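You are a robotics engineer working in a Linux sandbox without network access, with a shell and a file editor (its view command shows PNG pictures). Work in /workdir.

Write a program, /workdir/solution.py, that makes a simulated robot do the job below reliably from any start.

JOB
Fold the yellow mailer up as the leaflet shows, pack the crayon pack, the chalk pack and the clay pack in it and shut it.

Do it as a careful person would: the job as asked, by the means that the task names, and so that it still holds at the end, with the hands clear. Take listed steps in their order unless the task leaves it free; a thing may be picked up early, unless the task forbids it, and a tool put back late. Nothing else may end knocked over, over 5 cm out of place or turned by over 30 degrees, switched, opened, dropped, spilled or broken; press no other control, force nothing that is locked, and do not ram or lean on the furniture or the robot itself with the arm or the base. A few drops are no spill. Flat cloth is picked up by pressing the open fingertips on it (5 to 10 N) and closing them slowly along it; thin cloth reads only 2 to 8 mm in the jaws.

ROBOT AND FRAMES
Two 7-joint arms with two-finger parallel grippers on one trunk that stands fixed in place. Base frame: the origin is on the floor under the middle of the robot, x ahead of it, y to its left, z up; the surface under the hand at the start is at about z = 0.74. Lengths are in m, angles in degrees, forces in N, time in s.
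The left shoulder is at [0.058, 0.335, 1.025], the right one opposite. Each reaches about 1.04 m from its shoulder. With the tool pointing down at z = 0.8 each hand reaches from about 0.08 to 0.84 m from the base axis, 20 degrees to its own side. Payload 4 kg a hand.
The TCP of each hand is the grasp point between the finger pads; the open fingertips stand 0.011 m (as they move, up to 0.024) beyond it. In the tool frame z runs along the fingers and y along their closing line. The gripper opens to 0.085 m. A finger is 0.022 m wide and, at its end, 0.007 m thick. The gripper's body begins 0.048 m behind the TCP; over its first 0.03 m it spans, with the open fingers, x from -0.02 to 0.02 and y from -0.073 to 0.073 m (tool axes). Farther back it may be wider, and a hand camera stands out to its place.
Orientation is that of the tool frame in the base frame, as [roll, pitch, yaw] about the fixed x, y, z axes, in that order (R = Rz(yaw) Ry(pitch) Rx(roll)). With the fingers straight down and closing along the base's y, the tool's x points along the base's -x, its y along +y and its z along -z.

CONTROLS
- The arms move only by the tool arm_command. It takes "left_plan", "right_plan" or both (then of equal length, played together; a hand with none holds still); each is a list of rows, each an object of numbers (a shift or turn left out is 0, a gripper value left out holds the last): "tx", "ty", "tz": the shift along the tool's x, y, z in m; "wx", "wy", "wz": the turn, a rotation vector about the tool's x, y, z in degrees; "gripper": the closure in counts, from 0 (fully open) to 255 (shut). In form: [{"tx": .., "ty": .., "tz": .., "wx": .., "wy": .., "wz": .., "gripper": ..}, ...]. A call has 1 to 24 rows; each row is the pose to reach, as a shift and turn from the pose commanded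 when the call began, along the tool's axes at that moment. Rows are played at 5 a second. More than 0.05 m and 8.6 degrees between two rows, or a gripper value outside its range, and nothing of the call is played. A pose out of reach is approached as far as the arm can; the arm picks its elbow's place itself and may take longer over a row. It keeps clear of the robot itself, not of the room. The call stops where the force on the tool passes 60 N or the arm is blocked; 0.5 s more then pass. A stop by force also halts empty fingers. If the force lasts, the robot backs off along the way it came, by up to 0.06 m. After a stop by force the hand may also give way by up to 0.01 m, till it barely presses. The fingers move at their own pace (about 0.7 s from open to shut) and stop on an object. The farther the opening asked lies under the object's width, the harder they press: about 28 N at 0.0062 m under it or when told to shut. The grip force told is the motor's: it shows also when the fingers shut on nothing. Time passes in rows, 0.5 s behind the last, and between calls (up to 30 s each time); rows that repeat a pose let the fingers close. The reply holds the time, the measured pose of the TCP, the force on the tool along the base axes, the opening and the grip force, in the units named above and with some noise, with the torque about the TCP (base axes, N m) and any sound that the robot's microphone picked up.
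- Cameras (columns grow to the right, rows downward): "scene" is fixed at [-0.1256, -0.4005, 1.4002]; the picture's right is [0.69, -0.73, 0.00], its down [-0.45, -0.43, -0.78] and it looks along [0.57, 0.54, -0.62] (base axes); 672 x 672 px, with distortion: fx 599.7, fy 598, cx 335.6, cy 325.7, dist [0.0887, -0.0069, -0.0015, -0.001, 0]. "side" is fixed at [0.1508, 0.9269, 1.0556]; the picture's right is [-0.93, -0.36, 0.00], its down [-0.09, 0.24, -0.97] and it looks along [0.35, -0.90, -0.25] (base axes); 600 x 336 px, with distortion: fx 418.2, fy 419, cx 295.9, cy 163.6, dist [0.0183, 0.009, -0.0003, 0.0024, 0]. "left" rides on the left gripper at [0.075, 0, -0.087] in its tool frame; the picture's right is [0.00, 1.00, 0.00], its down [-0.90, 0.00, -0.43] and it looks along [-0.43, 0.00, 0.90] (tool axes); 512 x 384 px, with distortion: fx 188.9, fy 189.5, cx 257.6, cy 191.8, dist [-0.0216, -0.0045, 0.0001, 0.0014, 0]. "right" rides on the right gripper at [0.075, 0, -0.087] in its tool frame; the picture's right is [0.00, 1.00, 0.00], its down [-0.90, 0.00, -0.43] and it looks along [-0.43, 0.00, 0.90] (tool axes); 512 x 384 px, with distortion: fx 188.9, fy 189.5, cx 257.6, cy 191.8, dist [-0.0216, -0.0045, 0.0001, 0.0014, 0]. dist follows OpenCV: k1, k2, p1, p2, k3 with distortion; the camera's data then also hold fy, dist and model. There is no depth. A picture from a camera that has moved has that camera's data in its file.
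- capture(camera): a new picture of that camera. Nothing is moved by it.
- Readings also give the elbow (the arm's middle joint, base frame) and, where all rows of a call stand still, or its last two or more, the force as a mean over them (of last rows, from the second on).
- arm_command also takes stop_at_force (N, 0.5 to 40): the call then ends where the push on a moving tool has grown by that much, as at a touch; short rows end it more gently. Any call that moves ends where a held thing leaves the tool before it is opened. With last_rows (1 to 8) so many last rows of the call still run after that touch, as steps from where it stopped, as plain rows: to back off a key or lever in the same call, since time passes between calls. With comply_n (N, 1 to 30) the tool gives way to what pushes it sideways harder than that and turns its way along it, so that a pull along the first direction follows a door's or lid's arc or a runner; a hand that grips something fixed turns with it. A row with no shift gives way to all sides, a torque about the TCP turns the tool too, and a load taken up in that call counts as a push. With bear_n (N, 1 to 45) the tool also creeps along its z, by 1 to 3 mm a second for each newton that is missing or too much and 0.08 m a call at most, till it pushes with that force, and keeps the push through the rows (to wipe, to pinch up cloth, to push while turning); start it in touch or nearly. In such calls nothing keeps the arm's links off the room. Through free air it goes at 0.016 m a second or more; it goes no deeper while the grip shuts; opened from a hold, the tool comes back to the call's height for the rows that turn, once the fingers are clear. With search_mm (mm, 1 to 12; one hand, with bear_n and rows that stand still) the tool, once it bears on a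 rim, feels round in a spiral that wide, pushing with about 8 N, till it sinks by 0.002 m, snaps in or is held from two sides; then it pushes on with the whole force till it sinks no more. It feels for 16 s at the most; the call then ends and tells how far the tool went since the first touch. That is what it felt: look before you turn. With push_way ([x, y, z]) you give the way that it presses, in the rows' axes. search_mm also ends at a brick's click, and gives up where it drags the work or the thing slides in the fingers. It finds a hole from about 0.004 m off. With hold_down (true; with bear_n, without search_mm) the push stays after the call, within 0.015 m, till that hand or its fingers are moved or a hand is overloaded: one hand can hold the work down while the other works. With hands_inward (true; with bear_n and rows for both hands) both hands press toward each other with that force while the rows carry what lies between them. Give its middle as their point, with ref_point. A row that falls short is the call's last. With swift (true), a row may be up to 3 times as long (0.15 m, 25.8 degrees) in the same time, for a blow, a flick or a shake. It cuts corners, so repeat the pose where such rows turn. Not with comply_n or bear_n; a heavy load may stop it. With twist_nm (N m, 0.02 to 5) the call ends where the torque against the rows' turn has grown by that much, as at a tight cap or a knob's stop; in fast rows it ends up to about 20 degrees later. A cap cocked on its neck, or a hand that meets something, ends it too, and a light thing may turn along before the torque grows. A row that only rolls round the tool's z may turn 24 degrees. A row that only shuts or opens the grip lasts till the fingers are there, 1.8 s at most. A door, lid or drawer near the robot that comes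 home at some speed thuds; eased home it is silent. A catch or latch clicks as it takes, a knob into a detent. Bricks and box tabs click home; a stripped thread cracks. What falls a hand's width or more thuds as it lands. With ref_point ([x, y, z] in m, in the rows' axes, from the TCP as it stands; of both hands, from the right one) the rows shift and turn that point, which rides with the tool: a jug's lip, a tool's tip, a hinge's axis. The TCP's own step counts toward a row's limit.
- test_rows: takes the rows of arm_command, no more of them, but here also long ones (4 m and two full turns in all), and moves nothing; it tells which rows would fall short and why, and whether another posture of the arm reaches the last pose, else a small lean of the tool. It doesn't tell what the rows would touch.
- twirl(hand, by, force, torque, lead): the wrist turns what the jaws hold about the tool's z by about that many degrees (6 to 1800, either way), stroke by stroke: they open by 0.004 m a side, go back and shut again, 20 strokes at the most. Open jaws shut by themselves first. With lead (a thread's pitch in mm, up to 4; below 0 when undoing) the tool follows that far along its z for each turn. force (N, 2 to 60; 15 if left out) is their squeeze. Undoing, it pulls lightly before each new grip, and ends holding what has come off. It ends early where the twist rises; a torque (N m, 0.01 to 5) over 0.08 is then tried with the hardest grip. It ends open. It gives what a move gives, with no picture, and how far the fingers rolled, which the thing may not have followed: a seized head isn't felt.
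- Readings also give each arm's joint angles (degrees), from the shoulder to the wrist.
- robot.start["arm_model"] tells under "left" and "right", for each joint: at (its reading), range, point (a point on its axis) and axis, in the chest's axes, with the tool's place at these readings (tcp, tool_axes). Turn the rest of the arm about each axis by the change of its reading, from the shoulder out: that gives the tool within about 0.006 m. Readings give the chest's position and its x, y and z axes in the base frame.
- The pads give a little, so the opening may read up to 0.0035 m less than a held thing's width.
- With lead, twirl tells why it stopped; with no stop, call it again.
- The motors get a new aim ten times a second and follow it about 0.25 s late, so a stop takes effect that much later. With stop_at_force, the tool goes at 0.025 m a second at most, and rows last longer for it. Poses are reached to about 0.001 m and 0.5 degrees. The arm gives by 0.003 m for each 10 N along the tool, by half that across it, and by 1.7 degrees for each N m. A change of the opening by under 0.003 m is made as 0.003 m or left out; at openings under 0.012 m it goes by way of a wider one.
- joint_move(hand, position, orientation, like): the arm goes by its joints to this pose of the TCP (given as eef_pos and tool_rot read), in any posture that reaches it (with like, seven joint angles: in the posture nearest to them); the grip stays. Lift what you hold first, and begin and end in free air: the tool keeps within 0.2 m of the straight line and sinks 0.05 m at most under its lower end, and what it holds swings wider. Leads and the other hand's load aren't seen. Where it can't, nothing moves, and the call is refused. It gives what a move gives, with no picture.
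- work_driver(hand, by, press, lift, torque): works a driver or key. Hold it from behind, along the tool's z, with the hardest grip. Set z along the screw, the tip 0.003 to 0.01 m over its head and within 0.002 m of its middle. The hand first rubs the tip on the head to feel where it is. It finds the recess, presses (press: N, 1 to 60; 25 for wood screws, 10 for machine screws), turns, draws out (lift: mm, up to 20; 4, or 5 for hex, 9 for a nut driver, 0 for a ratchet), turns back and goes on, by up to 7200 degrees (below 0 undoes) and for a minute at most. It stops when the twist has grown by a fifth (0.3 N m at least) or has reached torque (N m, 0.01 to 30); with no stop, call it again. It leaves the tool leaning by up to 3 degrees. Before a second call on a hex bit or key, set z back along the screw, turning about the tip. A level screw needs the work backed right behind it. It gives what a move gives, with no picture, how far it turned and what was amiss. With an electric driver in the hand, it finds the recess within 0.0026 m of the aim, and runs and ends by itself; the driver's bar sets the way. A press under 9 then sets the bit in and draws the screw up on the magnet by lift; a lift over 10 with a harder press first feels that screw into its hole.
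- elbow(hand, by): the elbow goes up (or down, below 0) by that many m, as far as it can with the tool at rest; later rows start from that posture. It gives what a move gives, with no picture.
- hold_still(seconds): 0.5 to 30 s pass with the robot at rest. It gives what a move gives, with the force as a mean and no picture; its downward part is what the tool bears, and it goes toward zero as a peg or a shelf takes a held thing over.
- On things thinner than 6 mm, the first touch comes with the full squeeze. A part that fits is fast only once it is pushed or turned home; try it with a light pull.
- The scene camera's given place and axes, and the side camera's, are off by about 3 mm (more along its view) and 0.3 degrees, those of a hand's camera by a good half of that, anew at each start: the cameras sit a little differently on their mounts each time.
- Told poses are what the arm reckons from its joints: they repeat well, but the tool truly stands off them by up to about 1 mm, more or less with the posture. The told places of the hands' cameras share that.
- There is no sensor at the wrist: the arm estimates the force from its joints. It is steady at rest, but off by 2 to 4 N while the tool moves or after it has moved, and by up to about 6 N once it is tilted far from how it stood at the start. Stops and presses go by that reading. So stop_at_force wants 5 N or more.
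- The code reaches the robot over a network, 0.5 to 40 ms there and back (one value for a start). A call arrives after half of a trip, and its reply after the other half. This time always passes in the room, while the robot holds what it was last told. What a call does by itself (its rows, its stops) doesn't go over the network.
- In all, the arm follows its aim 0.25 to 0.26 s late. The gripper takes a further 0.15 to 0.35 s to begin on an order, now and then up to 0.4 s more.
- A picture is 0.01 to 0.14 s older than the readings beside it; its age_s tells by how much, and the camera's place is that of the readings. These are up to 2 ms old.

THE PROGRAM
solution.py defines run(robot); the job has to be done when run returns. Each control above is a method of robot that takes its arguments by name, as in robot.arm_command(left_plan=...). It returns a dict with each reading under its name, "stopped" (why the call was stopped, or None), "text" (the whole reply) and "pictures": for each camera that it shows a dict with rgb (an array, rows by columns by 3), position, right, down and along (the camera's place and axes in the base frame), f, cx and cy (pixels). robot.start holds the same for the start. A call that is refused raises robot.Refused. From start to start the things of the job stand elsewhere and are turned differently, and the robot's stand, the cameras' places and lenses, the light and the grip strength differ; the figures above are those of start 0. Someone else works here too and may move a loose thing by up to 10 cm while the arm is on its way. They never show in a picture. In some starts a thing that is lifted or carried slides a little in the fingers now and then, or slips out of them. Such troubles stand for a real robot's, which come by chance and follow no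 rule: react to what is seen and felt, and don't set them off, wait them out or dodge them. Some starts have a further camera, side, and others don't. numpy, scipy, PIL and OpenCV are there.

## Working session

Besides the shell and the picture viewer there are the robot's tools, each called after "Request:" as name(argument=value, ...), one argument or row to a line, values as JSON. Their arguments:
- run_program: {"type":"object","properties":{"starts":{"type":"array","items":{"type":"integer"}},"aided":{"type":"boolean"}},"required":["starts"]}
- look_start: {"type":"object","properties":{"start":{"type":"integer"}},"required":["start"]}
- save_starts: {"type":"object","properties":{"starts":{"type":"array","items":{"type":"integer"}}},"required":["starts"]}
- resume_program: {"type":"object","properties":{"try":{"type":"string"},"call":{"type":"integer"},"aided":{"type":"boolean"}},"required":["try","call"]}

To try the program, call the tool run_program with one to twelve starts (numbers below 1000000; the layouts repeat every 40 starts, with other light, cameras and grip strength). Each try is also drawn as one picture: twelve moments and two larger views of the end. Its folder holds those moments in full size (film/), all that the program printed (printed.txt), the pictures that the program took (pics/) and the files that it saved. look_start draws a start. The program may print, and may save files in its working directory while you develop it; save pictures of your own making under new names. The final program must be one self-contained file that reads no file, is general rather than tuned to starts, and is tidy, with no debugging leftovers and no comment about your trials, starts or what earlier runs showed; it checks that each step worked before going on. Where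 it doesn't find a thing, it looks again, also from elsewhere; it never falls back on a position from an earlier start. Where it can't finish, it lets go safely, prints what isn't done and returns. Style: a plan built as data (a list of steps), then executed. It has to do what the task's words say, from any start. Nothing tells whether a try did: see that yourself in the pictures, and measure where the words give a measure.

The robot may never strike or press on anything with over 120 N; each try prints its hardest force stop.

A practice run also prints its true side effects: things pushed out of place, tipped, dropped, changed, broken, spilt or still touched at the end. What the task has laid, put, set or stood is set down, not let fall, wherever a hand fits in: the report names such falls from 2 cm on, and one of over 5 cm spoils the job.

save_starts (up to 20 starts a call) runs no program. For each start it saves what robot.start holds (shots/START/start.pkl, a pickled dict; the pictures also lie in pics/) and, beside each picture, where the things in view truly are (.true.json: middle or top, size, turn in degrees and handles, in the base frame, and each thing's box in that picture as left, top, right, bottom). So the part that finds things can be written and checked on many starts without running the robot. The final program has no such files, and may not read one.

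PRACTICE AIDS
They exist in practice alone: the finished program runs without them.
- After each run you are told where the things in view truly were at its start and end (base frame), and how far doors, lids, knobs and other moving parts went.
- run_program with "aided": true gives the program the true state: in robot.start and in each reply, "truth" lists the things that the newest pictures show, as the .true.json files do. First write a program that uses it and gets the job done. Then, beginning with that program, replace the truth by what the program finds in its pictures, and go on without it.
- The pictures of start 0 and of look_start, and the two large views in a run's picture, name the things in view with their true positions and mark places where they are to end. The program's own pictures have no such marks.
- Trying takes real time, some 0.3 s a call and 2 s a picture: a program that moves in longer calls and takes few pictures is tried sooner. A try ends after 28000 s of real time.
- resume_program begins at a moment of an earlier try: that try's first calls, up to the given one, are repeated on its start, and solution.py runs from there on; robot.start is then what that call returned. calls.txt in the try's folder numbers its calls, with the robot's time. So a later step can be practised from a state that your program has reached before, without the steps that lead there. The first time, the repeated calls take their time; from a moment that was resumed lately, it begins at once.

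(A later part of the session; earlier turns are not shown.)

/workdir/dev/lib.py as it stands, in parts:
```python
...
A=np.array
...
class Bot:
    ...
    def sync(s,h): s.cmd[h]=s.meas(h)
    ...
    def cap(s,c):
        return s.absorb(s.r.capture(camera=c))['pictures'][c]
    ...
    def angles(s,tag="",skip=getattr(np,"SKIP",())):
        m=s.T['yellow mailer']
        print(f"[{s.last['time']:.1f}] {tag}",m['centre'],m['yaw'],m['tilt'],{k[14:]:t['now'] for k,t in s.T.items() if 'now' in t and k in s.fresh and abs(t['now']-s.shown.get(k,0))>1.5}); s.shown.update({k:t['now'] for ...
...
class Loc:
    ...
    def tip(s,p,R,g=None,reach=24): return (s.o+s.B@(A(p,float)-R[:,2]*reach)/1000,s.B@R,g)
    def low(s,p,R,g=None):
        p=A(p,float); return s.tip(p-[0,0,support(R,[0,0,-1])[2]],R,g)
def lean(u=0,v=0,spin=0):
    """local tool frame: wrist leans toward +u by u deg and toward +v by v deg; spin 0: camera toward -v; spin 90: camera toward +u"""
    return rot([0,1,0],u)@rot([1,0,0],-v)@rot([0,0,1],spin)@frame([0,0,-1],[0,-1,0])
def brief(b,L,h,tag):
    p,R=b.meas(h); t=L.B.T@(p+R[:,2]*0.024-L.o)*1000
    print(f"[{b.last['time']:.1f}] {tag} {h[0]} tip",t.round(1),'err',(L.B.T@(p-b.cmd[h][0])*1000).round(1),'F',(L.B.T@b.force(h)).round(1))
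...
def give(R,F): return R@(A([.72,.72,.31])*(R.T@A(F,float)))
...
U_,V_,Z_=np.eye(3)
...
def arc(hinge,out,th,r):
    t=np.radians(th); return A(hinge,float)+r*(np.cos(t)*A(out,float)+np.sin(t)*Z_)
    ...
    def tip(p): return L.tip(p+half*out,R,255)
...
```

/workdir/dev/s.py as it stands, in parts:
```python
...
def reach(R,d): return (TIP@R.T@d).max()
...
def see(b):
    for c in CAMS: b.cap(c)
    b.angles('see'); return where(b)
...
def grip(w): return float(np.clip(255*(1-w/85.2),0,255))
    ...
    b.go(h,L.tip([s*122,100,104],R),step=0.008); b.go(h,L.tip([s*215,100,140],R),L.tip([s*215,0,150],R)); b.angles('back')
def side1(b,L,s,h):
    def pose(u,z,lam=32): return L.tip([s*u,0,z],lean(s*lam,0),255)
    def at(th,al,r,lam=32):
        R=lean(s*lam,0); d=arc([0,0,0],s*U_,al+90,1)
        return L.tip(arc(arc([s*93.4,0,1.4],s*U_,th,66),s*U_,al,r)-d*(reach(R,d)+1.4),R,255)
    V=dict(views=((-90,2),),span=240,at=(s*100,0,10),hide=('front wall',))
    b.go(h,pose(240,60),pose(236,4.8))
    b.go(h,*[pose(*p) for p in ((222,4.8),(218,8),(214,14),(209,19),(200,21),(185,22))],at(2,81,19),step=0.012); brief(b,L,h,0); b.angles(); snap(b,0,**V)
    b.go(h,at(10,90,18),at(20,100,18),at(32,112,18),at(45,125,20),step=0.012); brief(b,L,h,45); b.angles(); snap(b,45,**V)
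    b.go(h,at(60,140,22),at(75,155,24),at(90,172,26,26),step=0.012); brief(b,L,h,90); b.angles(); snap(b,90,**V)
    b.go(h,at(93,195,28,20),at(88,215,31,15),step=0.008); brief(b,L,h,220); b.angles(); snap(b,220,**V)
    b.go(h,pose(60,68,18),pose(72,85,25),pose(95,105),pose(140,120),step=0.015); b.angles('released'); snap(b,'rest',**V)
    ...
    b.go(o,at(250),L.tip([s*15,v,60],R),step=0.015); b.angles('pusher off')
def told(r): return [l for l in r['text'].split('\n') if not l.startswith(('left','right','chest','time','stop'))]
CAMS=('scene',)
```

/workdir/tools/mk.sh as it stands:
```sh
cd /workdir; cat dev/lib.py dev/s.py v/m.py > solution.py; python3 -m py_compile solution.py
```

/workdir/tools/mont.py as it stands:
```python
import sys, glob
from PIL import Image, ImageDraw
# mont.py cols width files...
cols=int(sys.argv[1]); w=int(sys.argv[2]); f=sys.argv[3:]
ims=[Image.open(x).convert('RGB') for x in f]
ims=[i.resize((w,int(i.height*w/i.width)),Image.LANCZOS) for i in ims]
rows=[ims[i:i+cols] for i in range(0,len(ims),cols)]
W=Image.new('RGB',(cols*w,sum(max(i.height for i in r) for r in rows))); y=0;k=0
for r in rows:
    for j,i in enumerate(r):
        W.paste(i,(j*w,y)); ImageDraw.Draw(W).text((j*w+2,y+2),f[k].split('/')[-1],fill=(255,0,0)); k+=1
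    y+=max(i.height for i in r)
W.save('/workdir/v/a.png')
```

Request:
resume_program(
  try="043_start34",
  call=249,
  aided=true,
)

```text
start 34: the program ran to its end; ended at 350 s after 35 calls; force stops 0; side effects: none; picture: runs/045_start34/film.png
truly, at the start (base frame, m): yellow mailer middle [0.352, 0.158, 0.741], turned -92.0 degrees; crayon pack middle [0.34, -0.212, 0.753], turned -85.0 degrees; yellow mailer inside top [0.356, 0.158, 0.743], turned -92.0 degrees; chalk pack middle [0.42, -0.211, 0.753], turned -94.0 degrees; clay pack middle [0.5, -0.21, 0.753], turned -86.0 degrees; yellow mailer lid middle [0.507, 0.152, 0.741], turned to -0.0 degrees (shut 90.0, open 0.0); yellow mailer tuck flap middle [0.58, 0.149, 0.741], turned to -0.0 degrees (shut 90.0, open 0.0); yellow mailer left lid wing middle [0.511, 0.255, 0.741], turned to 0.0 degrees (shut 90.0, open 0.0); yellow mailer back wall middle [0.43, 0.155, 0.741], turned to -0.0 degrees (shut 90.0, open 0.0); yellow mailer right lid wing middle [0.503, 0.049, 0.741], turned to 0.0 degrees (shut 90.0, open 0.0); yellow mailer left back ear middle [0.433, 0.266, 0.741], turned to 0.0 degrees (shut 90.0, open 0.0); art goods tray middle [0.42, -0.211, 0.747], turned -89.0 degrees; mailer leaflet middle [0.758, 0.158, 0.873], turned -86.0 degrees; yellow mailer right back ear middle [0.425, 0.044, 0.741], turned to 0.0 degrees (shut 90.0, open 0.0); green plug middle [0.527, -0.377, 0.746], turned -90.0 degrees; yellow mailer left outer wall middle [0.356, 0.281, 0.741], turned to -0.0 degrees (shut 90.0, open 0.0)
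truly, at the end (base frame, m): yellow mailer middle [0.449, 0.208, 0.741], turned -80.0 degrees; crayon pack middle [0.34, -0.212, 0.753], turned -85.0 degrees; yellow mailer inside top [0.453, 0.209, 0.743], turned -80.0 degrees; chalk pack middle [0.42, -0.211, 0.753], turned -94.0 degrees; clay pack middle [0.5, -0.21, 0.753], turned -86.0 degrees; yellow mailer right lid wing middle [0.517, 0.115, 0.848], turned to 1.4 degrees (shut 90.0, open 0.0); yellow mailer tuck flap middle [0.495, 0.216, 0.92], turned to 19.2 degrees (shut 90.0, open 0.0); yellow mailer right wall top middle [0.464, 0.119, 0.801], turned to 83.9 degrees (shut 90.0, open 0.0); yellow mailer lid middle [0.501, 0.217, 0.848], turned to 0.2 degrees (shut 90.0, open 0.0); yellow mailer right inner wall middle [0.463, 0.123, 0.773], turned to 95.4 degrees (shut 90.0, open 0.0); yellow mailer right outer wall middle [0.464, 0.116, 0.771], turned to 89.5 degrees (shut 90.0, open 0.0); yellow mailer right front ear middle [0.435, 0.115, 0.77], turned to 89.4 degrees (shut 90.0, open 0.0); yellow mailer right back ear middle [0.492, 0.124, 0.77], turned to 89.4 degrees (shut 90.0, open 0.0); yellow mailer left lid wing middle [0.484, 0.319, 0.848], turned to 0.1 degrees (shut 90.0, open 0.0); yellow mailer front wall middle [0.399, 0.2, 0.771], turned to 87.8 degrees (shut 90.0, open 0.0); yellow mailer back wall middle [0.498, 0.216, 0.771], turned to 88.0 degrees (shut 90.0, open 0.0)
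truly, parts that move: yellow mailer lid turns from 90 (shut) to 0 (open) degrees: -0 at the start, -0 to 0.3 on the way, 0.2 at the end; yellow mailer tuck flap turns from 90 (shut) to 0 (open) degrees: -0 at the start, -0 to 19.2 on the way, 19.2 at the end; yellow mailer left lid wing turns from 90 (shut) to 0 (open) degrees: 0 at the start, 0 to 0.1 on the way, 0.1 at the end; yellow mailer back wall turns from 90 (shut) to 0 (open) degrees: -0 at the start, -0 to 88 on the way, 88 at the end; yellow mailer right lid wing turns from 90 (shut) to 0 (open) degrees: 0 at the start, 0 to 1.4 on the way, 1.4 at the end; yellow mailer left back ear turns from 90 (shut) to 0 (open) degrees: 0 at the start, 0 to 91.1 on the way, 77.1 at the end; yellow mailer right back ear turns from 90 (shut) to 0 (open) degrees: 0 at the start, 0 to 90.7 on the way, 89.4 at the end; yellow mailer left outer wall turns from 90 (shut) to 0 (open) degrees: -0 at the start, -0 to 0.3 on the way, 0 at the end
[333.4] see [0.425, 0.222, 0.742] -96.0 0 {'left back ear': 91.1, 'left front ear': 90.3, 'right wall top': 77.8, 'right inner wall': 101.3, 'right outer wall': 89.6, 'right front ear': 89.7, 'right back ear': 89.4}
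[334.8] ease l tip [-88.3   5.9  28.4] err [-0.5  0.5 -1.2] F [-0.7 -0.2 -1. ]
[334.8]  [0.441, 0.213, 0.755] -86.0 2 {'left back ear': 81.0, 'left front ear': 83.0, 'left inner wall': 18.2}
[336.6] open l tip [-88.4   5.8  28.4] err [-0.1 -0.1  0. ] F [-0.8  0.  -0.9]
[336.6]  [0.448, 0.21, 0.741] -81.0 0 {'left back ear': 77.1, 'front wall': 80.4}
[337.8] up l tip [-88.    5.7  78.7] err [ 0.3 -0.3  0.3] F [-0.7 -0.3 -0.5]
[337.8]  [0.448, 0.21, 0.741] -81.0 0 {}
[338.6] up l tip [-88.    5.5 118. ] err [ 0.4 -0.5 -0.4] F [ 1.4 -0.5  0.8]
[338.6]  [0.448, 0.21, 0.741] -81.0 0 {}
[340.0] away l tip [-169.4  -40.3  200.2] err [ 0.5 -0.5  0.2] F [-0.8  0.1 -1.2]
[340.0]  [0.448, 0.21, 0.741] -81.0 0 {'back wall': 81.0, 'tuck flap': 19.2}
[340.0] see [0.448, 0.21, 0.741] -81.0 0 {}
[341.7] 63 r tip [90.4 -9.1 64. ] err [0.4 0.9 1. ] F [-0.  -2.   2.1]
    [89.6, 76.4, 102.7, 80.5, 81.0] 179.1
[342.7] 59 r tip [89.9 -9.3 63.7] err [-0.1  0.7  4.7] F [ 1.1 -3.5  8.8]
    [89.7, 76.4, 102.7, 80.6, 81.0] 179.1
[343.7] 55 r tip [89.7 -9.5 63.4] err [-0.3  0.5  8.4] F [ 2.6 -4.7 13.5]
    [89.8, 77.7, 101.4, 80.7, 81.1] 179.1
[344.6] 51 r tip [89.5 -9.4 63.2] err [-0.5  0.6 12.2] F [ 4.3 -5.9 19.9]
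    [89.8, 79.5, 99.7, 80.9, 81.1] 179.2
[345.6] 47 r tip [89.4 -9.4 63. ] err [-0.6  0.6 16. ] F [ 5.9 -7.2 26.3]
    [89.9, 80.7, 98.5, 81.1, 81.3] 179.2 heard: click
[346.6] 43 r tip [89.  -9.4 62.7] err [-0.9  0.6 19.7] F [ 5.7 -8.1 32. ]
    [90.0, 83.2, 96.0, 81.5, 81.7] 179.2
[348.8] off r tip [ 89.6 -10.   75. ] err [-0.4  0.   0. ] F [ 0.9 -0.7  1.6]
    [89.5, 83.9, 95.4, 87.8, 88.0] 179.3
[349.7] see [0.449, 0.208, 0.741] -80.0 0 {'right wall top': 83.9, 'right inner wall': 95.4, 'front wall': 87.8, 'back wall': 88.0}
```

```bash
cd /workdir
python3 - <<'E'
s=open('dev/s.py').read()
a=s.index("def side1("); c=s.index("def told(")
open('dev/old_side2.py','w').write(s[a:c])
new='''def state(b,tag,r=None,side='right'):
    T=lambda k: b.T['yellow mailer '+k]['now']
    print('   ',tag,[T(k) for k in (side+' outer wall',side+' wall top',side+' inner wall','front wall','back wall')],[round(b.last[h+'_opening']*1000,1) for h in ('left','right')],[b.last[h+'_gripper_force'] for h in ('left','right')],*(told(r) if r else ()))
def pinch(b,L,s,o,force=30):
    """hand o takes both ears on side -s by their tips and draws them down"""
    R=lean(0,-10); u=-s*90
    def at(z,g=None,dv=0): return L.low([u,1.5+dv,z],R,g)
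    b.go(o,at(100,grip(22)),at(65)); b.go(o,at(22),step=0.02); r=b.go(o,*[at(22,254)]*7); b.cap('scene'); state(b,'pinched',r)
    for z in (14,8,2): r=b.go(o,at(z),step=0.002); brief(b,L,o,z); b.cap('scene'); state(b,z,r)
    r=b.go(o,*[at(2,255)]*3,L.low(A([u,1.5,2.8])+give(R,[0,0,-force]),R),step=0.004); brief(b,L,o,'hold'); b.cap('scene'); state(b,'hold',r)
    return lambda: (b.go(o,at(3),step=0.004),b.go(o,*[at(3,grip(20))]*4,at(70),at(110)))
def roll(b,L,s,h,v=-12):
    side='right' if s>0 else 'left'
    def pose(u,z,lam=32): return L.tip([s*u,v,z],lean(s*lam,-6),255)
    def at(th,al,r,lam=32):
        R=lean(s*lam,-6); d=arc([0,0,0],s*U_,al+90,1)
        return L.tip(arc(arc([s*93.4,v,1.4],s*U_,th,66),s*U_,al,r)-d*(reach(R,d)+1.4),R,255)
    def go(*way,tag='',step=0.012): r=b.go(h,*way,step=step); brief(b,L,h,tag); state(b,tag,r,side)
    b.go(h,pose(240,60),pose(236,6))
    go(*[pose(*p) for p in ((222,6),(218,9),(214,14),(209,19),(200,21),(185,22))],at(2,81,17),tag='in')
    go(at(10,90,16),at(20,100,16),at(32,112,15),at(45,125,15),at(60,140,16),at(75,155,17),at(86,166,18,26),tag=90)
    go(*[pose(*p) for p in ((77,68,20),(75,62,18),(74,56,18),(74,51,18),(74,51,18))],tag='down',step=0.004)
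    go(pose(72,62,18),pose(74,85,25),pose(95,105),pose(140,120),step=0.015,tag='released')
def clamp(b,L,s,h,v=-12):
    side='right' if s>0 else 'left'
    def pose(th,r,lam,w,back=0,gap=1.4,g=None):
        R=lean(s*lam,-6); t=np.radians(lam); p=arc([s*93.4,v,1.4],s*U_,th,r)+arc([0,0,0],s*U_,th-90,gap)
        return L.tip(p+w/2*A([-s*np.cos(t),0,np.sin(t)])-back*R[:,2],R,grip(w if g is None else g),-33+np.sqrt(57.5**2-(w/2-5.7)**2))
    def go(*way,tag='',step=0.012): r=b.go(h,*way,step=step); brief(b,L,h,tag); state(b,tag,r,side); return r
    b.go(h,pose(30,58,55,52,60)); go(pose(30,56,55,52),tag=30)
    go(pose(50,52,48,50),pose(70,48,40,46),pose(88,42,30,40),tag=88)
    go(pose(90,38,20,32),pose(90,35,10,24),pose(90,33,3,17),tag=17,step=0.008)
    go(*[pose(90,33,0,9.5,g=3)]*7,tag='grip')
    go(pose(90,-9,0,9.5,g=3),tag='slid',step=0.002)
    go(pose(90,5,0,9.5,g=3),*[pose(90,5,0,9.5,g=20)]*4,tag='open',step=0.005)
    go(pose(90,80,0,9.5,g=20),*[pose(90,76,0,9.5,g=0)]*4,tag='over',step=0.02)
    for z in (58,50,44,38,38):
        if 'click' in go(*[pose(90,z,0,9.5,g=0)]*2,tag=z,step=0.003)['text']: break
    go(pose(90,z-3,0,9.5,g=0),pose(90,z-3,0,9.5,g=0),pose(90,70,0,9.5,g=0),step=0.004,tag='off'); b.go(h,pose(90,120,0,9.5,g=0))
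'''
open('dev/s.py','w').write(s[:a]+new+s[c:])
E
cat > v/m.py <<'E'
CAMS=('scene','right')
def run(robot):
    b=Bot(robot); L=see(b)
    p,R=b.cmd['left']; b.go('left',(p+[0,0,0.025],R),step=0.008); b.sync('left'); b.go('left',L.low([-32,-25,100],lean(-7,-10)))
    L=see(b); free=pinch(b,L,1,'left'); L=see(b); roll(b,L,1,'right'); clamp(b,L,1,'right'); free(); see(b); state(b,'end')
E
tools/mk.sh
```

```text
(no output)
```

Request:
resume_program(
  try="029_start34",
  call=186,
  aided=true,
)

```text
start 34: the program crashed; ended at 267 s after 10 calls; force stops 0; side effects: kit box left front ear is still touched; kit box left back ear is still touched; picture: runs/046_start34/film.png
truly, at the start (base frame, m): yellow mailer middle [0.352, 0.158, 0.741], turned -92.0 degrees; crayon pack middle [0.34, -0.212, 0.753], turned -85.0 degrees; yellow mailer inside top [0.356, 0.158, 0.743], turned -92.0 degrees; chalk pack middle [0.42, -0.211, 0.753], turned -94.0 degrees; clay pack middle [0.5, -0.21, 0.753], turned -86.0 degrees; yellow mailer lid middle [0.507, 0.152, 0.741], turned to -0.0 degrees (shut 90.0, open 0.0); yellow mailer tuck flap middle [0.58, 0.149, 0.741], turned to -0.0 degrees (shut 90.0, open 0.0); yellow mailer left lid wing middle [0.511, 0.255, 0.741], turned to 0.0 degrees (shut 90.0, open 0.0); yellow mailer back wall middle [0.43, 0.155, 0.741], turned to -0.0 degrees (shut 90.0, open 0.0); yellow mailer right lid wing middle [0.503, 0.049, 0.741], turned to 0.0 degrees (shut 90.0, open 0.0); yellow mailer left back ear middle [0.433, 0.266, 0.741], turned to 0.0 degrees (shut 90.0, open 0.0); art goods tray middle [0.42, -0.211, 0.747], turned -89.0 degrees; mailer leaflet middle [0.758, 0.158, 0.873], turned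 -86.0 degrees; yellow mailer right back ear middle [0.425, 0.044, 0.741], turned to 0.0 degrees (shut 90.0, open 0.0); green plug middle [0.527, -0.377, 0.746], turned -90.0 degrees; yellow mailer left outer wall middle [0.356, 0.281, 0.741], turned to -0.0 degrees (shut 90.0, open 0.0)
truly, at the end (base frame, m): yellow mailer middle [0.427, 0.221, 0.742], turned -95.0 degrees; crayon pack middle [0.34, -0.212, 0.753], turned -85.0 degrees; yellow mailer inside top [0.431, 0.221, 0.743], turned -95.0 degrees; chalk pack middle [0.42, -0.211, 0.753], turned -94.0 degrees; clay pack middle [0.5, -0.21, 0.753], turned -86.0 degrees; yellow mailer left front ear middle [0.399, 0.314, 0.774], turned to 89.3 degrees (shut 90.0, open 0.0); yellow mailer left back ear middle [0.47, 0.308, 0.774], turned to 89.2 degrees (shut 90.0, open 0.0); yellow mailer left outer wall middle [0.438, 0.344, 0.742], turned to 0.1 degrees (shut 90.0, open 0.0); yellow mailer left wall top middle [0.441, 0.376, 0.742], turned to 0.7 degrees (shut 90.0, open 0.0); yellow mailer left lid wing middle [0.51, 0.318, 0.845], turned to 0.1 degrees (shut 90.0, open 0.0); yellow mailer left inner wall middle [0.443, 0.407, 0.751], turned to 18.2 degrees (shut 90.0, open 0.0); yellow mailer front wall middle [0.37, 0.226, 0.77], turned to 74.5 degrees (shut 90.0, open 0.0); yellow mailer back wall middle [0.483, 0.216, 0.77], turned to 76.1 degrees (shut 90.0, open 0.0); yellow mailer lid middle [0.501, 0.215, 0.845], turned to 0.5 degrees (shut 90.0, open 0.0); yellow mailer right lid wing middle [0.491, 0.112, 0.845], turned to 1.5 degrees (shut 90.0, open 0.0); yellow mailer right inner wall middle [0.411, 0.036, 0.751], turned to 18.4 degrees (shut 90.0, open 0.0)
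truly, parts that move: yellow mailer lid turns from 90 (shut) to 0 (open) degrees: -0 at the start, -0 to 0.5 on the way, 0.5 at the end; yellow mailer tuck flap turns from 90 (shut) to 0 (open) degrees: -0 at the start, -0 to 19.3 on the way, 19.3 at the end; yellow mailer left lid wing turns from 90 (shut) to 0 (open) degrees: 0 at the start, 0 to 0.1 on the way, 0.1 at the end; yellow mailer back wall turns from 90 (shut) to 0 (open) degrees: -0 at the start, -0 to 76.5 on the way, 76.1 at the end; yellow mailer right lid wing turns from 90 (shut) to 0 (open) degrees: 0 at the start, 0 to 1.5 on the way, 1.5 at the end; yellow mailer left back ear turns from 90 (shut) to 0 (open) degrees: 0 at the start, 0 to 90.3 on the way, 89.2 at the end; yellow mailer right back ear turns from 90 (shut) to 0 (open) degrees: 0 at the start, 0 to 88.7 on the way, 88.7 at the end; yellow mailer left outer wall turns from 90 (shut) to 0 (open) degrees: -0 at the start, -0 to 0.1 on the way, 0.1 at the end
[258.9] see [0.428, 0.22, 0.741] -95.0 0 {'front wall': 74.6, 'left front ear': 90.8, 'left back ear': 90.3, 'back wall': 76.5, 'right front ear': 89.0, 'right back ear': 88.7}
[261.5] see [0.427, 0.221, 0.741] -95.0 0 {'tuck flap': 19.3, 'right inner wall': 18.4}
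Traceback (most recent call last):
  File "solution.py", line 287, in run
    L=see(b); free=pinch(b,L,1,'left'); L=see(b); roll(b,L,1,'right'); clamp(b,L,1,'right'); free(); see(b); state(b,'end')
                   ~~~~~^^^^^^^^^^^^^^
  File "solution.py", line 249, in pinch
    b.go(o,at(100,grip(22)),at(65)); b.go(o,at(22),step=0.02); r=b.go(o,*[at(22,254)]*7); b.cap('scene'); state(b,'pinched',r)
                                                                                                          ~~~~~^^^^^^^^^^^^^^^
  File "solution.py", line 244, in state
    print('   ',tag,[T(k) for k in (side+' outer wall',side+' wall top',side+' inner wall','front wall','back wall')],[round(b.last[h+'_opening']*1000,1) for h in ('left','right')],[b.last[h+'_gripper_force'] for h in ('left','right')],*(told(r) if r else ()))
                     ~^^^
  File "solution.py", line 243, in <lambda>
    T=lambda k: b.T['yellow mailer '+k]['now']
                ~~~^^^^^^^^^^^^^^^^^^^^
KeyError: 'yellow mailer right outer wall'
```

```bash
cd /workdir; sed -i "s/    T=lambda k: b.T\['yellow mailer '+k\]\['now'\]\n    print('   ',tag/X/" dev/s.py; python3 - <<'E'
s=open('dev/s.py').read()
s=s.replace("""    T=lambda k: b.T['yellow mailer '+k]['now']
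    print('   ',tag""","""    T=lambda k: b.T.get('yellow mailer '+k,{}).get('now')
    print('   ',tag""")
open('dev/s.py','w').write(s)
E
tools/mk.sh
```

```text
(no output)
```

Request:
resume_program(
  try="029_start34",
  call=186,
  aided=true,
)

```text
start 34: the program crashed; ended at 320 s after 43 calls; force stops 0; side effects: kit box left front ear is still touched; kit box left back ear is still touched; picture: runs/047_start34/film.png
truly, at the start (base frame, m): yellow mailer middle [0.352, 0.158, 0.741], turned -92.0 degrees; crayon pack middle [0.34, -0.212, 0.753], turned -85.0 degrees; yellow mailer inside top [0.356, 0.158, 0.743], turned -92.0 degrees; chalk pack middle [0.42, -0.211, 0.753], turned -94.0 degrees; clay pack middle [0.5, -0.21, 0.753], turned -86.0 degrees; yellow mailer lid middle [0.507, 0.152, 0.741], turned to -0.0 degrees (shut 90.0, open 0.0); yellow mailer tuck flap middle [0.58, 0.149, 0.741], turned to -0.0 degrees (shut 90.0, open 0.0); yellow mailer left lid wing middle [0.511, 0.255, 0.741], turned to 0.0 degrees (shut 90.0, open 0.0); yellow mailer back wall middle [0.43, 0.155, 0.741], turned to -0.0 degrees (shut 90.0, open 0.0); yellow mailer right lid wing middle [0.503, 0.049, 0.741], turned to 0.0 degrees (shut 90.0, open 0.0); yellow mailer left back ear middle [0.433, 0.266, 0.741], turned to 0.0 degrees (shut 90.0, open 0.0); art goods tray middle [0.42, -0.211, 0.747], turned -89.0 degrees; mailer leaflet middle [0.758, 0.158, 0.873], turned -86.0 degrees; yellow mailer right back ear middle [0.425, 0.044, 0.741], turned to 0.0 degrees (shut 90.0, open 0.0); green plug middle [0.527, -0.377, 0.746], turned -90.0 degrees; yellow mailer left outer wall middle [0.356, 0.281, 0.741], turned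 to -0.0 degrees (shut 90.0, open 0.0)
truly, at the end (base frame, m): yellow mailer middle [0.435, 0.235, 0.749], turned -94.0 degrees; crayon pack middle [0.34, -0.212, 0.753], turned -85.0 degrees; yellow mailer inside top [0.439, 0.235, 0.75], turned -94.0 degrees; chalk pack middle [0.42, -0.211, 0.753], turned -94.0 degrees; clay pack middle [0.5, -0.21, 0.753], turned -86.0 degrees; yellow mailer left front ear middle [0.414, 0.326, 0.778], turned to 89.7 degrees (shut 90.0, open 0.0); yellow mailer left back ear middle [0.468, 0.323, 0.778], turned to 89.7 degrees (shut 90.0, open 0.0); yellow mailer left outer wall middle [0.443, 0.358, 0.751], turned to 0.9 degrees (shut 90.0, open 0.0); yellow mailer left wall top middle [0.445, 0.391, 0.752], turned to 0.7 degrees (shut 90.0, open 0.0); yellow mailer right lid wing middle [0.476, 0.127, 0.853], turned to -1.2 degrees (shut 90.0, open 0.0); yellow mailer right wall top middle [0.429, 0.144, 0.806], turned to 87.7 degrees (shut 90.0, open 0.0); yellow mailer left lid wing middle [0.49, 0.333, 0.857], turned to 0.1 degrees (shut 90.0, open 0.0); yellow mailer left inner wall middle [0.447, 0.421, 0.763], turned to 18.2 degrees (shut 90.0, open 0.0); yellow mailer front wall middle [0.387, 0.238, 0.778], turned to 91.2 degrees (shut 90.0, open 0.0); yellow mailer back wall middle [0.483, 0.232, 0.778], turned to 91.1 degrees (shut 90.0, open 0.0); yellow mailer right inner wall middle [0.429, 0.149, 0.778], turned to 91.6 degrees (shut 90.0, open 0.0)
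truly, parts that move: yellow mailer lid turns from 90 (shut) to 0 (open) degrees: -0 at the start, -0 to 0.5 on the way, 0.5 at the end; yellow mailer tuck flap turns from 90 (shut) to 0 (open) degrees: -0 at the start, -0 to 19.3 on the way, 19.3 at the end; yellow mailer left lid wing turns from 90 (shut) to 0 (open) degrees: 0 at the start, 0 to 0.1 on the way, 0.1 at the end; yellow mailer back wall turns from 90 (shut) to 0 (open) degrees: -0 at the start, -0 to 93 on the way, 91.1 at the end; yellow mailer right lid wing turns from 90 (shut) to 0 (open) degrees: 0 at the start, -4.1 to 1.5 on the way, -1.2 at the end; yellow mailer left back ear turns from 90 (shut) to 0 (open) degrees: 0 at the start, 0 to 92.5 on the way, 89.7 at the end; yellow mailer right back ear turns from 90 (shut) to 0 (open) degrees: 0 at the start, 0 to 110.1 on the way, 89.4 at the end; yellow mailer left outer wall turns from 90 (shut) to 0 (open) degrees: -0 at the start, -0 to 1.4 on the way, 0.9 at the end
-12.5  77.9] err [-0.1 -0.3  0. ] F [ 0.6 -0.4  1.6]
    over [89.7, 77.9, 101.3, 91.9, 91.7] [3.2, 0.0] [38.3, 34.9]
[309.4] 58 r tip [ 89.9 -11.8  59.9] err [-0.1  0.4  0. ] F [ 1.1 -1.6  2.1]
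    58 [89.7, 77.9, 101.3, 91.9, 91.7] [3.2, 0.0] [38.3, 34.6]
[310.8] 50 r tip [ 88.7 -11.8  56.6] err [-1.1  0.3  4.7] F [ 1.9 -2.   9.4]
    50 [90.2, 77.9, 101.2, 91.9, 91.7] [3.2, 0.0] [37.8, 34.5]
[311.9] 44 r tip [ 88.5 -11.8  56.6] err [-1.3  0.2 10.7] F [ 5.1 -3.3 18.3]
    44 [90.5, 77.9, 101.2, 91.9, 91.7] [3.2, 0.0] [38.2, 34.7]
[313.1] 38 r tip [ 88.2 -11.8  56.4] err [-1.5  0.2 16.5] F [ 7.7 -4.  26.2]
    38 [90.5, 83.5, 95.7, 91.9, 91.7] [3.2, 0.0] [38.1, 34.5]
[314.0] 38 r tip [ 88.1 -11.8  56.4] err [-1.6  0.2 16.5] F [ 7.6 -4.1 26.3]
    38 [90.5, 83.6, 95.7, 91.9, 91.7] [3.2, 0.0] [38.4, 34.6]
[316.7] off r tip [ 89.8 -11.9  71.8] err [-0.2  0.2 -0.1] F [ 1.  -0.8  0.7]
    off [89.5, 87.7, 91.6, 91.9, 91.7] [3.2, 0.0] [38.3, 34.6]
Traceback (most recent call last):
  File "solution.py", line 287, in run
    L=see(b); free=pinch(b,L,1,'left'); L=see(b); roll(b,L,1,'right'); clamp(b,L,1,'right'); free(); see(b); state(b,'end')
                                                                                             ~~~~^^
  File "solution.py", line 252, in <lambda>
    return lambda: (b.go(o,at(3),step=0.004),b.go(o,*[at(3,grip(20))]*4,at(70),at(110)))
                    ~~~~^^^^^^^^^^^^^^^^^^^^
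  File "solution.py", line 62, in go
    def go(s,h,*way,step=0.04,turn=8.,**kw): return s.play({h:s.dense(h,way,step,turn)},**kw)
                                                    ~~~~~~^^^^^^^^^^^^^^^^^^^^^^^^^^^^^^^^^^^
  File "solution.py", line 44, in play
    raise RuntimeError('short '+h+' '+' | '.join(l for l in rep['text'].split('\n') if not l.startswith(('left_e','right_e','chest','left_ft','right_ft'))))
RuntimeError: short left time: 319.6 | left_tool_rot: [179.1, 11.0, 175.8] | left_opening: 0.0028 | left_gripper_force: 38.3 | left_joint angles: [-35.1, 44.7, -52.0, 128.9, 80.8, 35.0, 105.6] | right_tool_rot: [179.9, 6.0, 174.8] | right_opening: 0.0 | right_gripper_force: 34.5 | right_joint angles: [25.6, 63.5, -75.1, 74.0, 66.3, 85.3, 79.6] | left joints allow a turn about the tool's z of: [70.0, -360.0] | stops so far: 1
```

```bash
cd /workdir; grep -v "^Trace\|^  File\|^    [Lr~] " runs/047_start34/printed.txt | cut -c1-150 | head -42
```

```text
[258.9] see [0.428, 0.22, 0.741] -95.0 0 {'front wall': 74.6, 'left front ear': 90.8, 'left back ear': 90.3, 'back wall': 76.5, 'right front ear': 89.
[261.5] see [0.427, 0.221, 0.741] -95.0 0 {'tuck flap': 19.3, 'right inner wall': 18.4}
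    pinched [None, None, 18.4, 74.5, 76.1] [2.8, 0.0] [38.1, 31.4]
[268.3] 14 l tip [-89.4   1.   24.2] err [ 0.7 -0.6  8.3] F [-2.1 -4.4 20.6]
    14 [None, None, 18.4, 74.7, 76.1] [2.8, 0.0] [37.5, 30.7]
[269.5] 8 l tip [-88.9   1.4  18.6] err [ 1.1 -0.3  8.7] F [-1.2 -3.9 20.6]
    8 [None, None, 18.4, 80.9, 81.5] [3.2, 0.0] [38.2, 31.3]
[270.6] 2 l tip [-89.1   1.7  10.7] err [1.  0.1 6.8] F [-1.1 -3.3 14.3]
    2 [None, None, 18.4, 90.1, 90.5] [2.8, 0.0] [37.9, 31.2]
[272.4] hold l tip [-89.1   1.8   8.6] err [ 0.9  2.1 13.5] F [-1.7 -2.4 32.2]
    hold [None, None, 18.4, 93.0, 93.0] [2.8, 0.0] [38.1, 31.1]
[272.4] see [0.427, 0.221, 0.741] -95.0 0 {'front wall': 93.0, 'back wall': 93.0, 'left inner wall': 18.2}
[277.0] in r tip [172.9 -12.3  18.9] err [ 0.4 -0.1  0.1] F [ 4.3 -0.9  2.6]
    in [6.0, 14.1, 51.2, 93.0, 93.0] [2.8, 0.0] [38.1, 30.9]
STOP stopped in row 13 (right hand): the arm was blocked; the commanded pose is now the measured one
[280.6] 90 r tip [128.    5.4  61.7] err [0. 0. 0.] F [1.6 0.3 1.2]
    90 [48.9, 9.3, 37.9, 93.0, 93.0] [3.2, 0.0] [37.7, 31.2]
[285.9] down r tip [ 76.  -10.6  62.1] err [ 2.2  1.3 11. ] F [13.9 -2.5 21. ]
    down [91.1, 23.8, 26.5, 93.0, 93.0] [3.5, 0.0] [38.1, 31.2]
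[288.4] released r tip [139.5 -11.7 119.8] err [-0.4  0.4 -0.2] F [-2.9 -1.5  0.1]
    released [91.1, 8.6, 23.8, 91.9, 91.6] [3.2, 0.0] [37.9, 31.6]
[292.5] 30 r tip [124.6 -11.6  47.4] err [-0.5  0.1 -0.2] F [-1.6  0.5  1.3]
    30 [62.4, 8.8, 23.9, 91.9, 91.7] [2.8, 52.2] [38.0, 0.0]
[294.2] 88 r tip [ 77.4 -11.1  57.6] err [-0.7  0.8  5.3] F [0.6 0.3 8.1]
    88 [90.4, 36.7, 46.0, 91.9, 91.7] [3.2, 41.3] [37.6, 1.3]
[295.8] 17 r tip [ 80.3 -13.   42.4] err [-5.6 -1.   7.1] F [-6.2 -0.2  6. ]
    17 [88.9, 82.4, 85.0, 91.9, 91.7] [3.2, 17.8] [37.6, 3.5]
[297.8] grip r tip [ 82.1 -13.2  42.5] err [-7.3 -1.3  7.5] F [-9.1  1.3  5.8]
    grip [89.0, 81.5, 86.4, 91.9, 91.7] [3.5, 13.6] [38.8, 36.4]
[303.0] slid r tip [ 79.9 -12.1  32.1] err [-9.3 -0.4 39.1] F [ 6.  -5.8 57.8]
    slid [90.3, 77.8, 90.1, 91.9, 91.7] [3.5, 15.7] [38.2, 42.6]
[305.4] open r tip [ 86.6 -13.8   8.9] err [-3.3 -1.7  2. ] F [-3.4  1.4 -0.2]
    open [89.7, 81.5, 98.9, 91.9, 91.7] [3.2, 19.9] [38.2, 2.5] heard: click
[307.5] over r tip [ 89.9 -12.5  77.9] err [-0.1 -0.3  0. ] F [ 0.6 -0.4  1.6]
    over [89.7, 77.9, 101.3, 91.9, 91.7] [3.2, 0.0] [38.3, 34.9]
[309.4] 58 r tip [ 89.9 -11.8  59.9] err [-0.1  0.4  0. ] F [ 1.1 -1.6  2.1]
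    58 [89.7, 77.9, 101.3, 91.9, 91.7] [3.2, 0.0] [38.3, 34.6]
[310.8] 50 r tip [ 88.7 -11.8  56.6] err [-1.1  0.3  4.7] F [ 1.9 -2.   9.4]
    50 [90.2, 77.9, 101.2, 91.9, 91.7] [3.2, 0.0] [37.8, 34.5]
[311.9] 44 r tip [ 88.5 -11.8  56.6] err [-1.3  0.2 10.7] F [ 5.1 -3.3 18.3]
    44 [90.5, 77.9, 101.2, 91.9, 91.7] [3.2, 0.0] [38.2, 34.7]
[313.1] 38 r tip [ 88.2 -11.8  56.4] err [-1.5  0.2 16.5] F [ 7.7 -4.  26.2]
```

```bash
cd /workdir; ls runs/047_start34/film | tr '\n' ' '; sed -n '186,215p' runs/047_start34/calls.txt | tr '\n' ';'; python3 tools/mont.py 3 440 $(ls runs/047_start34/film/*.png | sed -n 2,7p)
```

```text
00_257s.png 01_259s.png 02_261s.png 03_267s.png 04_268s.png 05_269s.png 06_271s.png 07_272s.png 08_272s.png 09_288s.png 10_305s.png 11_320s.png 186 258.9 s arm_command;187 258.9 s capture;188 259.0 s capture;189 260.3 s arm_command;190 261.5 s arm_command;191 261.5 s capture;192 261.5 s capture;193 263.4 s arm_command;194 264.6 s arm_command;195 266.9 s arm_command;196 266.9 s capture;197 268.3 s arm_command;198 268.3 s capture;199 269.5 s arm_command;200 269.5 s capture;201 270.6 s arm_command;202 270.7 s capture;203 272.4 s arm_command;204 272.4 s capture;205 272.5 s capture;206 272.6 s capture;207 274.4 s arm_command;208 277.0 s arm_command;209 280.6 s arm_command;210 285.1 s arm_command;211 285.9 s arm_command;212 288.4 s arm_command;213 290.0 s arm_command;214 292.5 s arm_command;215 294.2 s arm_command;
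```

View /workdir/v/a.png

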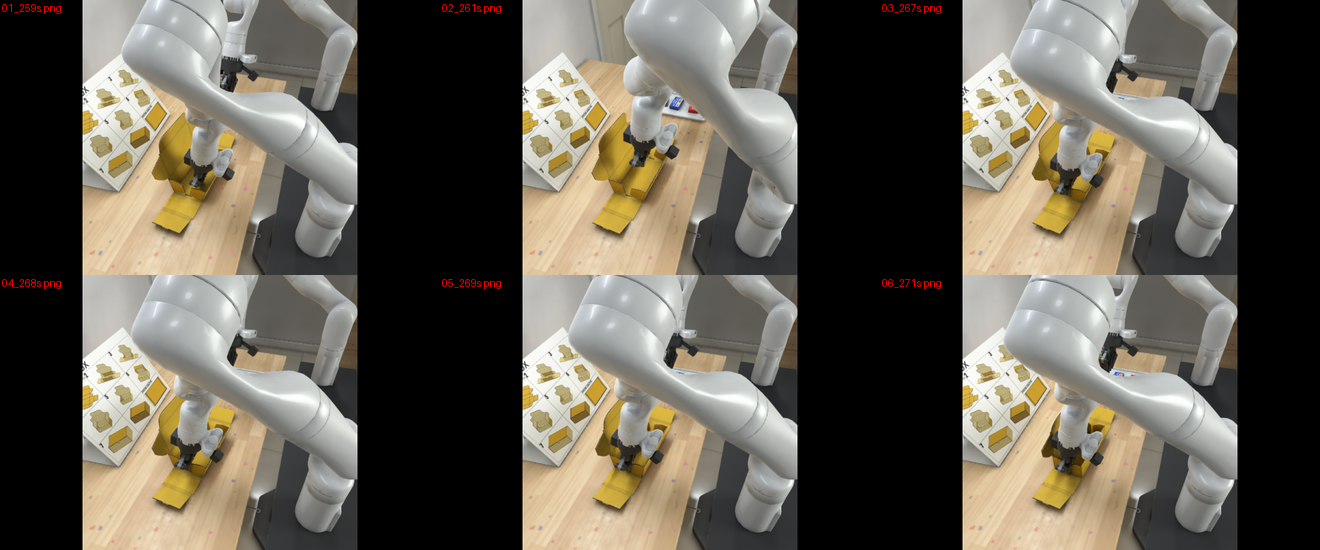

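```bash
cd /workdir; cat > v/m.py <<'E'
CAMS=('scene','right')
def run(robot):
    b=Bot(robot); L=see(b); s=1; h='right'; v=-12
    def at(th,al,r,lam=32):
        R=lean(s*lam,-6); d=arc([0,0,0],s*U_,al+90,1)
        return L.tip(arc(arc([s*93.4,v,1.4],s*U_,th,66),s*U_,al,r)-d*(reach(R,d)+1.4),R,255)
    for w in ((at(10,90,16),at(20,100,16),at(32,112,15)),(at(45,125,15),),(at(60,140,16),),(at(75,155,17),),(at(86,166,18,26),)):
        r=b.go(h,*w,step=0.012); brief(b,L,h,''); state(b,'',r); print(b.last['right_joint angles'],b.last['right_elbow'],b.last['right_ft_torque'],b.last['left_ft_force'],b.last['left_elbow'])
        b.cap('right')
    b.cap('scene'); b.cap('left'); b.angles()
E
tools/mk.sh
```

```text
(no output)
```

Request:
resume_program(
  try="047_start34",
  call=208,
  aided=true,
)

```text
start 34: the program ran to its end; ended at 283 s after 14 calls; force stops 0; side effects: kit box left front ear is still touched; kit box left back ear is still touched; kit box right inner is still touched; picture: runs/048_start34/film.png
truly, at the start (base frame, m): yellow mailer middle [0.352, 0.158, 0.741], turned -92.0 degrees; crayon pack middle [0.34, -0.212, 0.753], turned -85.0 degrees; yellow mailer inside top [0.356, 0.158, 0.743], turned -92.0 degrees; chalk pack middle [0.42, -0.211, 0.753], turned -94.0 degrees; clay pack middle [0.5, -0.21, 0.753], turned -86.0 degrees; yellow mailer lid middle [0.507, 0.152, 0.741], turned to -0.0 degrees (shut 90.0, open 0.0); yellow mailer tuck flap middle [0.58, 0.149, 0.741], turned to -0.0 degrees (shut 90.0, open 0.0); yellow mailer left lid wing middle [0.511, 0.255, 0.741], turned to 0.0 degrees (shut 90.0, open 0.0); yellow mailer back wall middle [0.43, 0.155, 0.741], turned to -0.0 degrees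 (shut 90.0, open 0.0); yellow mailer right lid wing middle [0.503, 0.049, 0.741], turned to 0.0 degrees (shut 90.0, open 0.0); yellow mailer left back ear middle [0.433, 0.266, 0.741], turned to 0.0 degrees (shut 90.0, open 0.0); art goods tray middle [0.42, -0.211, 0.747], turned -89.0 degrees; mailer leaflet middle [0.758, 0.158, 0.873], turned -86.0 degrees; yellow mailer right back ear middle [0.425, 0.044, 0.741], turned to 0.0 degrees (shut 90.0, open 0.0); green plug middle [0.527, -0.377, 0.746], turned -90.0 degrees; yellow mailer left outer wall middle [0.356, 0.281, 0.741], turned to -0.0 degrees (shut 90.0, open 0.0)
truly, at the end (base frame, m): yellow mailer middle [0.436, 0.236, 0.741], turned -92.0 degrees; crayon pack middle [0.34, -0.212, 0.753], turned -85.0 degrees; yellow mailer inside top [0.44, 0.235, 0.743], turned -92.0 degrees; chalk pack middle [0.42, -0.211, 0.753], turned -94.0 degrees; clay pack middle [0.5, -0.21, 0.753], turned -86.0 degrees; yellow mailer right inner wall middle [0.431, 0.104, 0.822], turned to 35.4 degrees (shut 90.0, open 0.0); yellow mailer left front ear middle [0.412, 0.326, 0.769], turned to 91.2 degrees (shut 90.0, open 0.0); yellow mailer left back ear middle [0.466, 0.324, 0.769], turned to 91.7 degrees (shut 90.0, open 0.0); yellow mailer right wall top middle [0.431, 0.104, 0.791], turned to 6.8 degrees (shut 90.0, open 0.0); yellow mailer left outer wall middle [0.441, 0.358, 0.742], turned to 0.8 degrees (shut 90.0, open 0.0); yellow mailer right outer wall middle [0.432, 0.124, 0.765], turned to 51.7 degrees (shut 90.0, open 0.0); yellow mailer left wall top middle [0.442, 0.391, 0.742], turned to 0.7 degrees (shut 90.0, open 0.0); yellow mailer right lid wing middle [0.478, 0.13, 0.848], turned to 1.2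 degrees (shut 90.0, open 0.0); yellow mailer right front ear middle [0.405, 0.146, 0.769], turned to 88.9 degrees (shut 90.0, open 0.0); yellow mailer right back ear middle [0.459, 0.144, 0.769], turned to 88.6 degrees (shut 90.0, open 0.0); yellow mailer left lid wing middle [0.487, 0.337, 0.848], turned to 0.1 degrees (shut 90.0, open 0.0)
truly, parts that move: yellow mailer lid turns from 90 (shut) to 0 (open) degrees: -0 at the start, -0 to 0.5 on the way, 0.5 at the end; yellow mailer tuck flap turns from 90 (shut) to 0 (open) degrees: -0 at the start, -0 to 19.3 on the way, 19.3 at the end; yellow mailer left lid wing turns from 90 (shut) to 0 (open) degrees: 0 at the start, 0 to 0.1 on the way, 0.1 at the end; yellow mailer back wall turns from 90 (shut) to 0 (open) degrees: -0 at the start, -0 to 93 on the way, 93 at the end; yellow mailer right lid wing turns from 90 (shut) to 0 (open) degrees: 0 at the start, 0 to 3.5 on the way, 1.2 at the end; yellow mailer left back ear turns from 90 (shut) to 0 (open) degrees: 0 at the start, 0 to 96.8 on the way, 91.7 at the end; yellow mailer right back ear turns from 90 (shut) to 0 (open) degrees: 0 at the start, 0 to 88.7 on the way, 88.6 at the end; yellow mailer left outer wall turns from 90 (shut) to 0 (open) degrees: -0 at the start, -0 to 3.4 on the way, 0.8 at the end
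[277.0] see [0.427, 0.221, 0.741] -95.0 0 {'right inner wall': 51.2, 'left front ear': 90.0, 'left back ear': 90.0, 'right wall top': 14.1, 'right outer wall': 5.9, 'right front ear': 89.0, 'left inner wall': 18.2, 'front wall': 93.0}
[278.6]  r tip [149.8 -12.4  53.1] err [ 0.2 -0.3  0.4] F [ 1.4 -1.7  2.6]
     [37.8, 11.4, 45.7, 93.0, None] [2.8, 0.0] [37.1, 31.6]
[-4.4, 63.6, -70.7, 119.3, 102.9, 36.6, 47.6] [0.4321, -0.368, 1.2169] [-0.14, 0.09, -0.1] [-1.8, 1.5, 30.2] [0.307, 0.4999, 1.32]
[279.6]  r tip [143.2 -12.6  60.9] err [ 7.4 -0.5 -2.4] F [14.7 -1.5  0.6]
     [41.8, 11.4, 45.6, 93.0, None] [3.2, 0.0] [38.4, 32.0]
[-3.2, 62.3, -71.1, 117.7, 98.9, 36.9, 49.9] [0.4291, -0.3599, 1.2259] [-0.13, 0.19, 0.13] [-2.0, 5.9, 31.4] [0.305, 0.5039, 1.319]
[280.5]  r tip [132.  -11.1  66.8] err [15.1  0.9 -4.5] F [31.1 -2.4  2.6]
     [41.8, 13.0, 43.8, 93.0, None] [3.8, 0.0] [38.7, 31.6]
[-1.2, 61.4, -71.2, 115.3, 95.1, 37.9, 51.9] [0.4261, -0.3479, 1.231] [-0.09, 0.26, 0.17] [1.6, 19.9, 28.8] [0.2999, 0.5109, 1.319]
[281.5]  r tip [126.7   0.5  65.2] err [28.8 11.9 -9.5] F [31.1  0.   2.5]
     [41.8, 14.5, 42.1, 93.0, None] [4.6, 0.0] [41.5, 30.8]
[0.9, 62.1, -71.8, 112.2, 92.7, 42.3, 53.8] [0.4291, -0.334, 1.2272] [-0.36, 0.25, 0.16] [4.6, 21.0, 17.9] [0.3002, 0.511, 1.32]
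STOP stopped in row 2 (right hand): the arm was blocked; the commanded pose is now the measured one
[283.0]  r tip [127.8   8.   62. ] err [0. 0. 0.] F [ 1.1 -1.1  1.2]
     [51.3, 6.8, 35.5, 93.0, None] [3.5, 0.0] [38.1, 31.2]
[7.1, 61.7, -71.7, 104.3, 82.2, 53.0, 61.7] [0.4259, -0.294, 1.2298] [-0.01, 0.03, 0.02] [0.8, 1.7, 2.7] [0.3009, 0.5059, 1.3211]
[283.0]  [0.436, 0.236, 0.741] -92.0 0 {'right inner wall': 35.4, 'left back ear': 91.8, 'right wall top': 6.8, 'right outer wall': 51.7, 'right back ear': 88.6}
```

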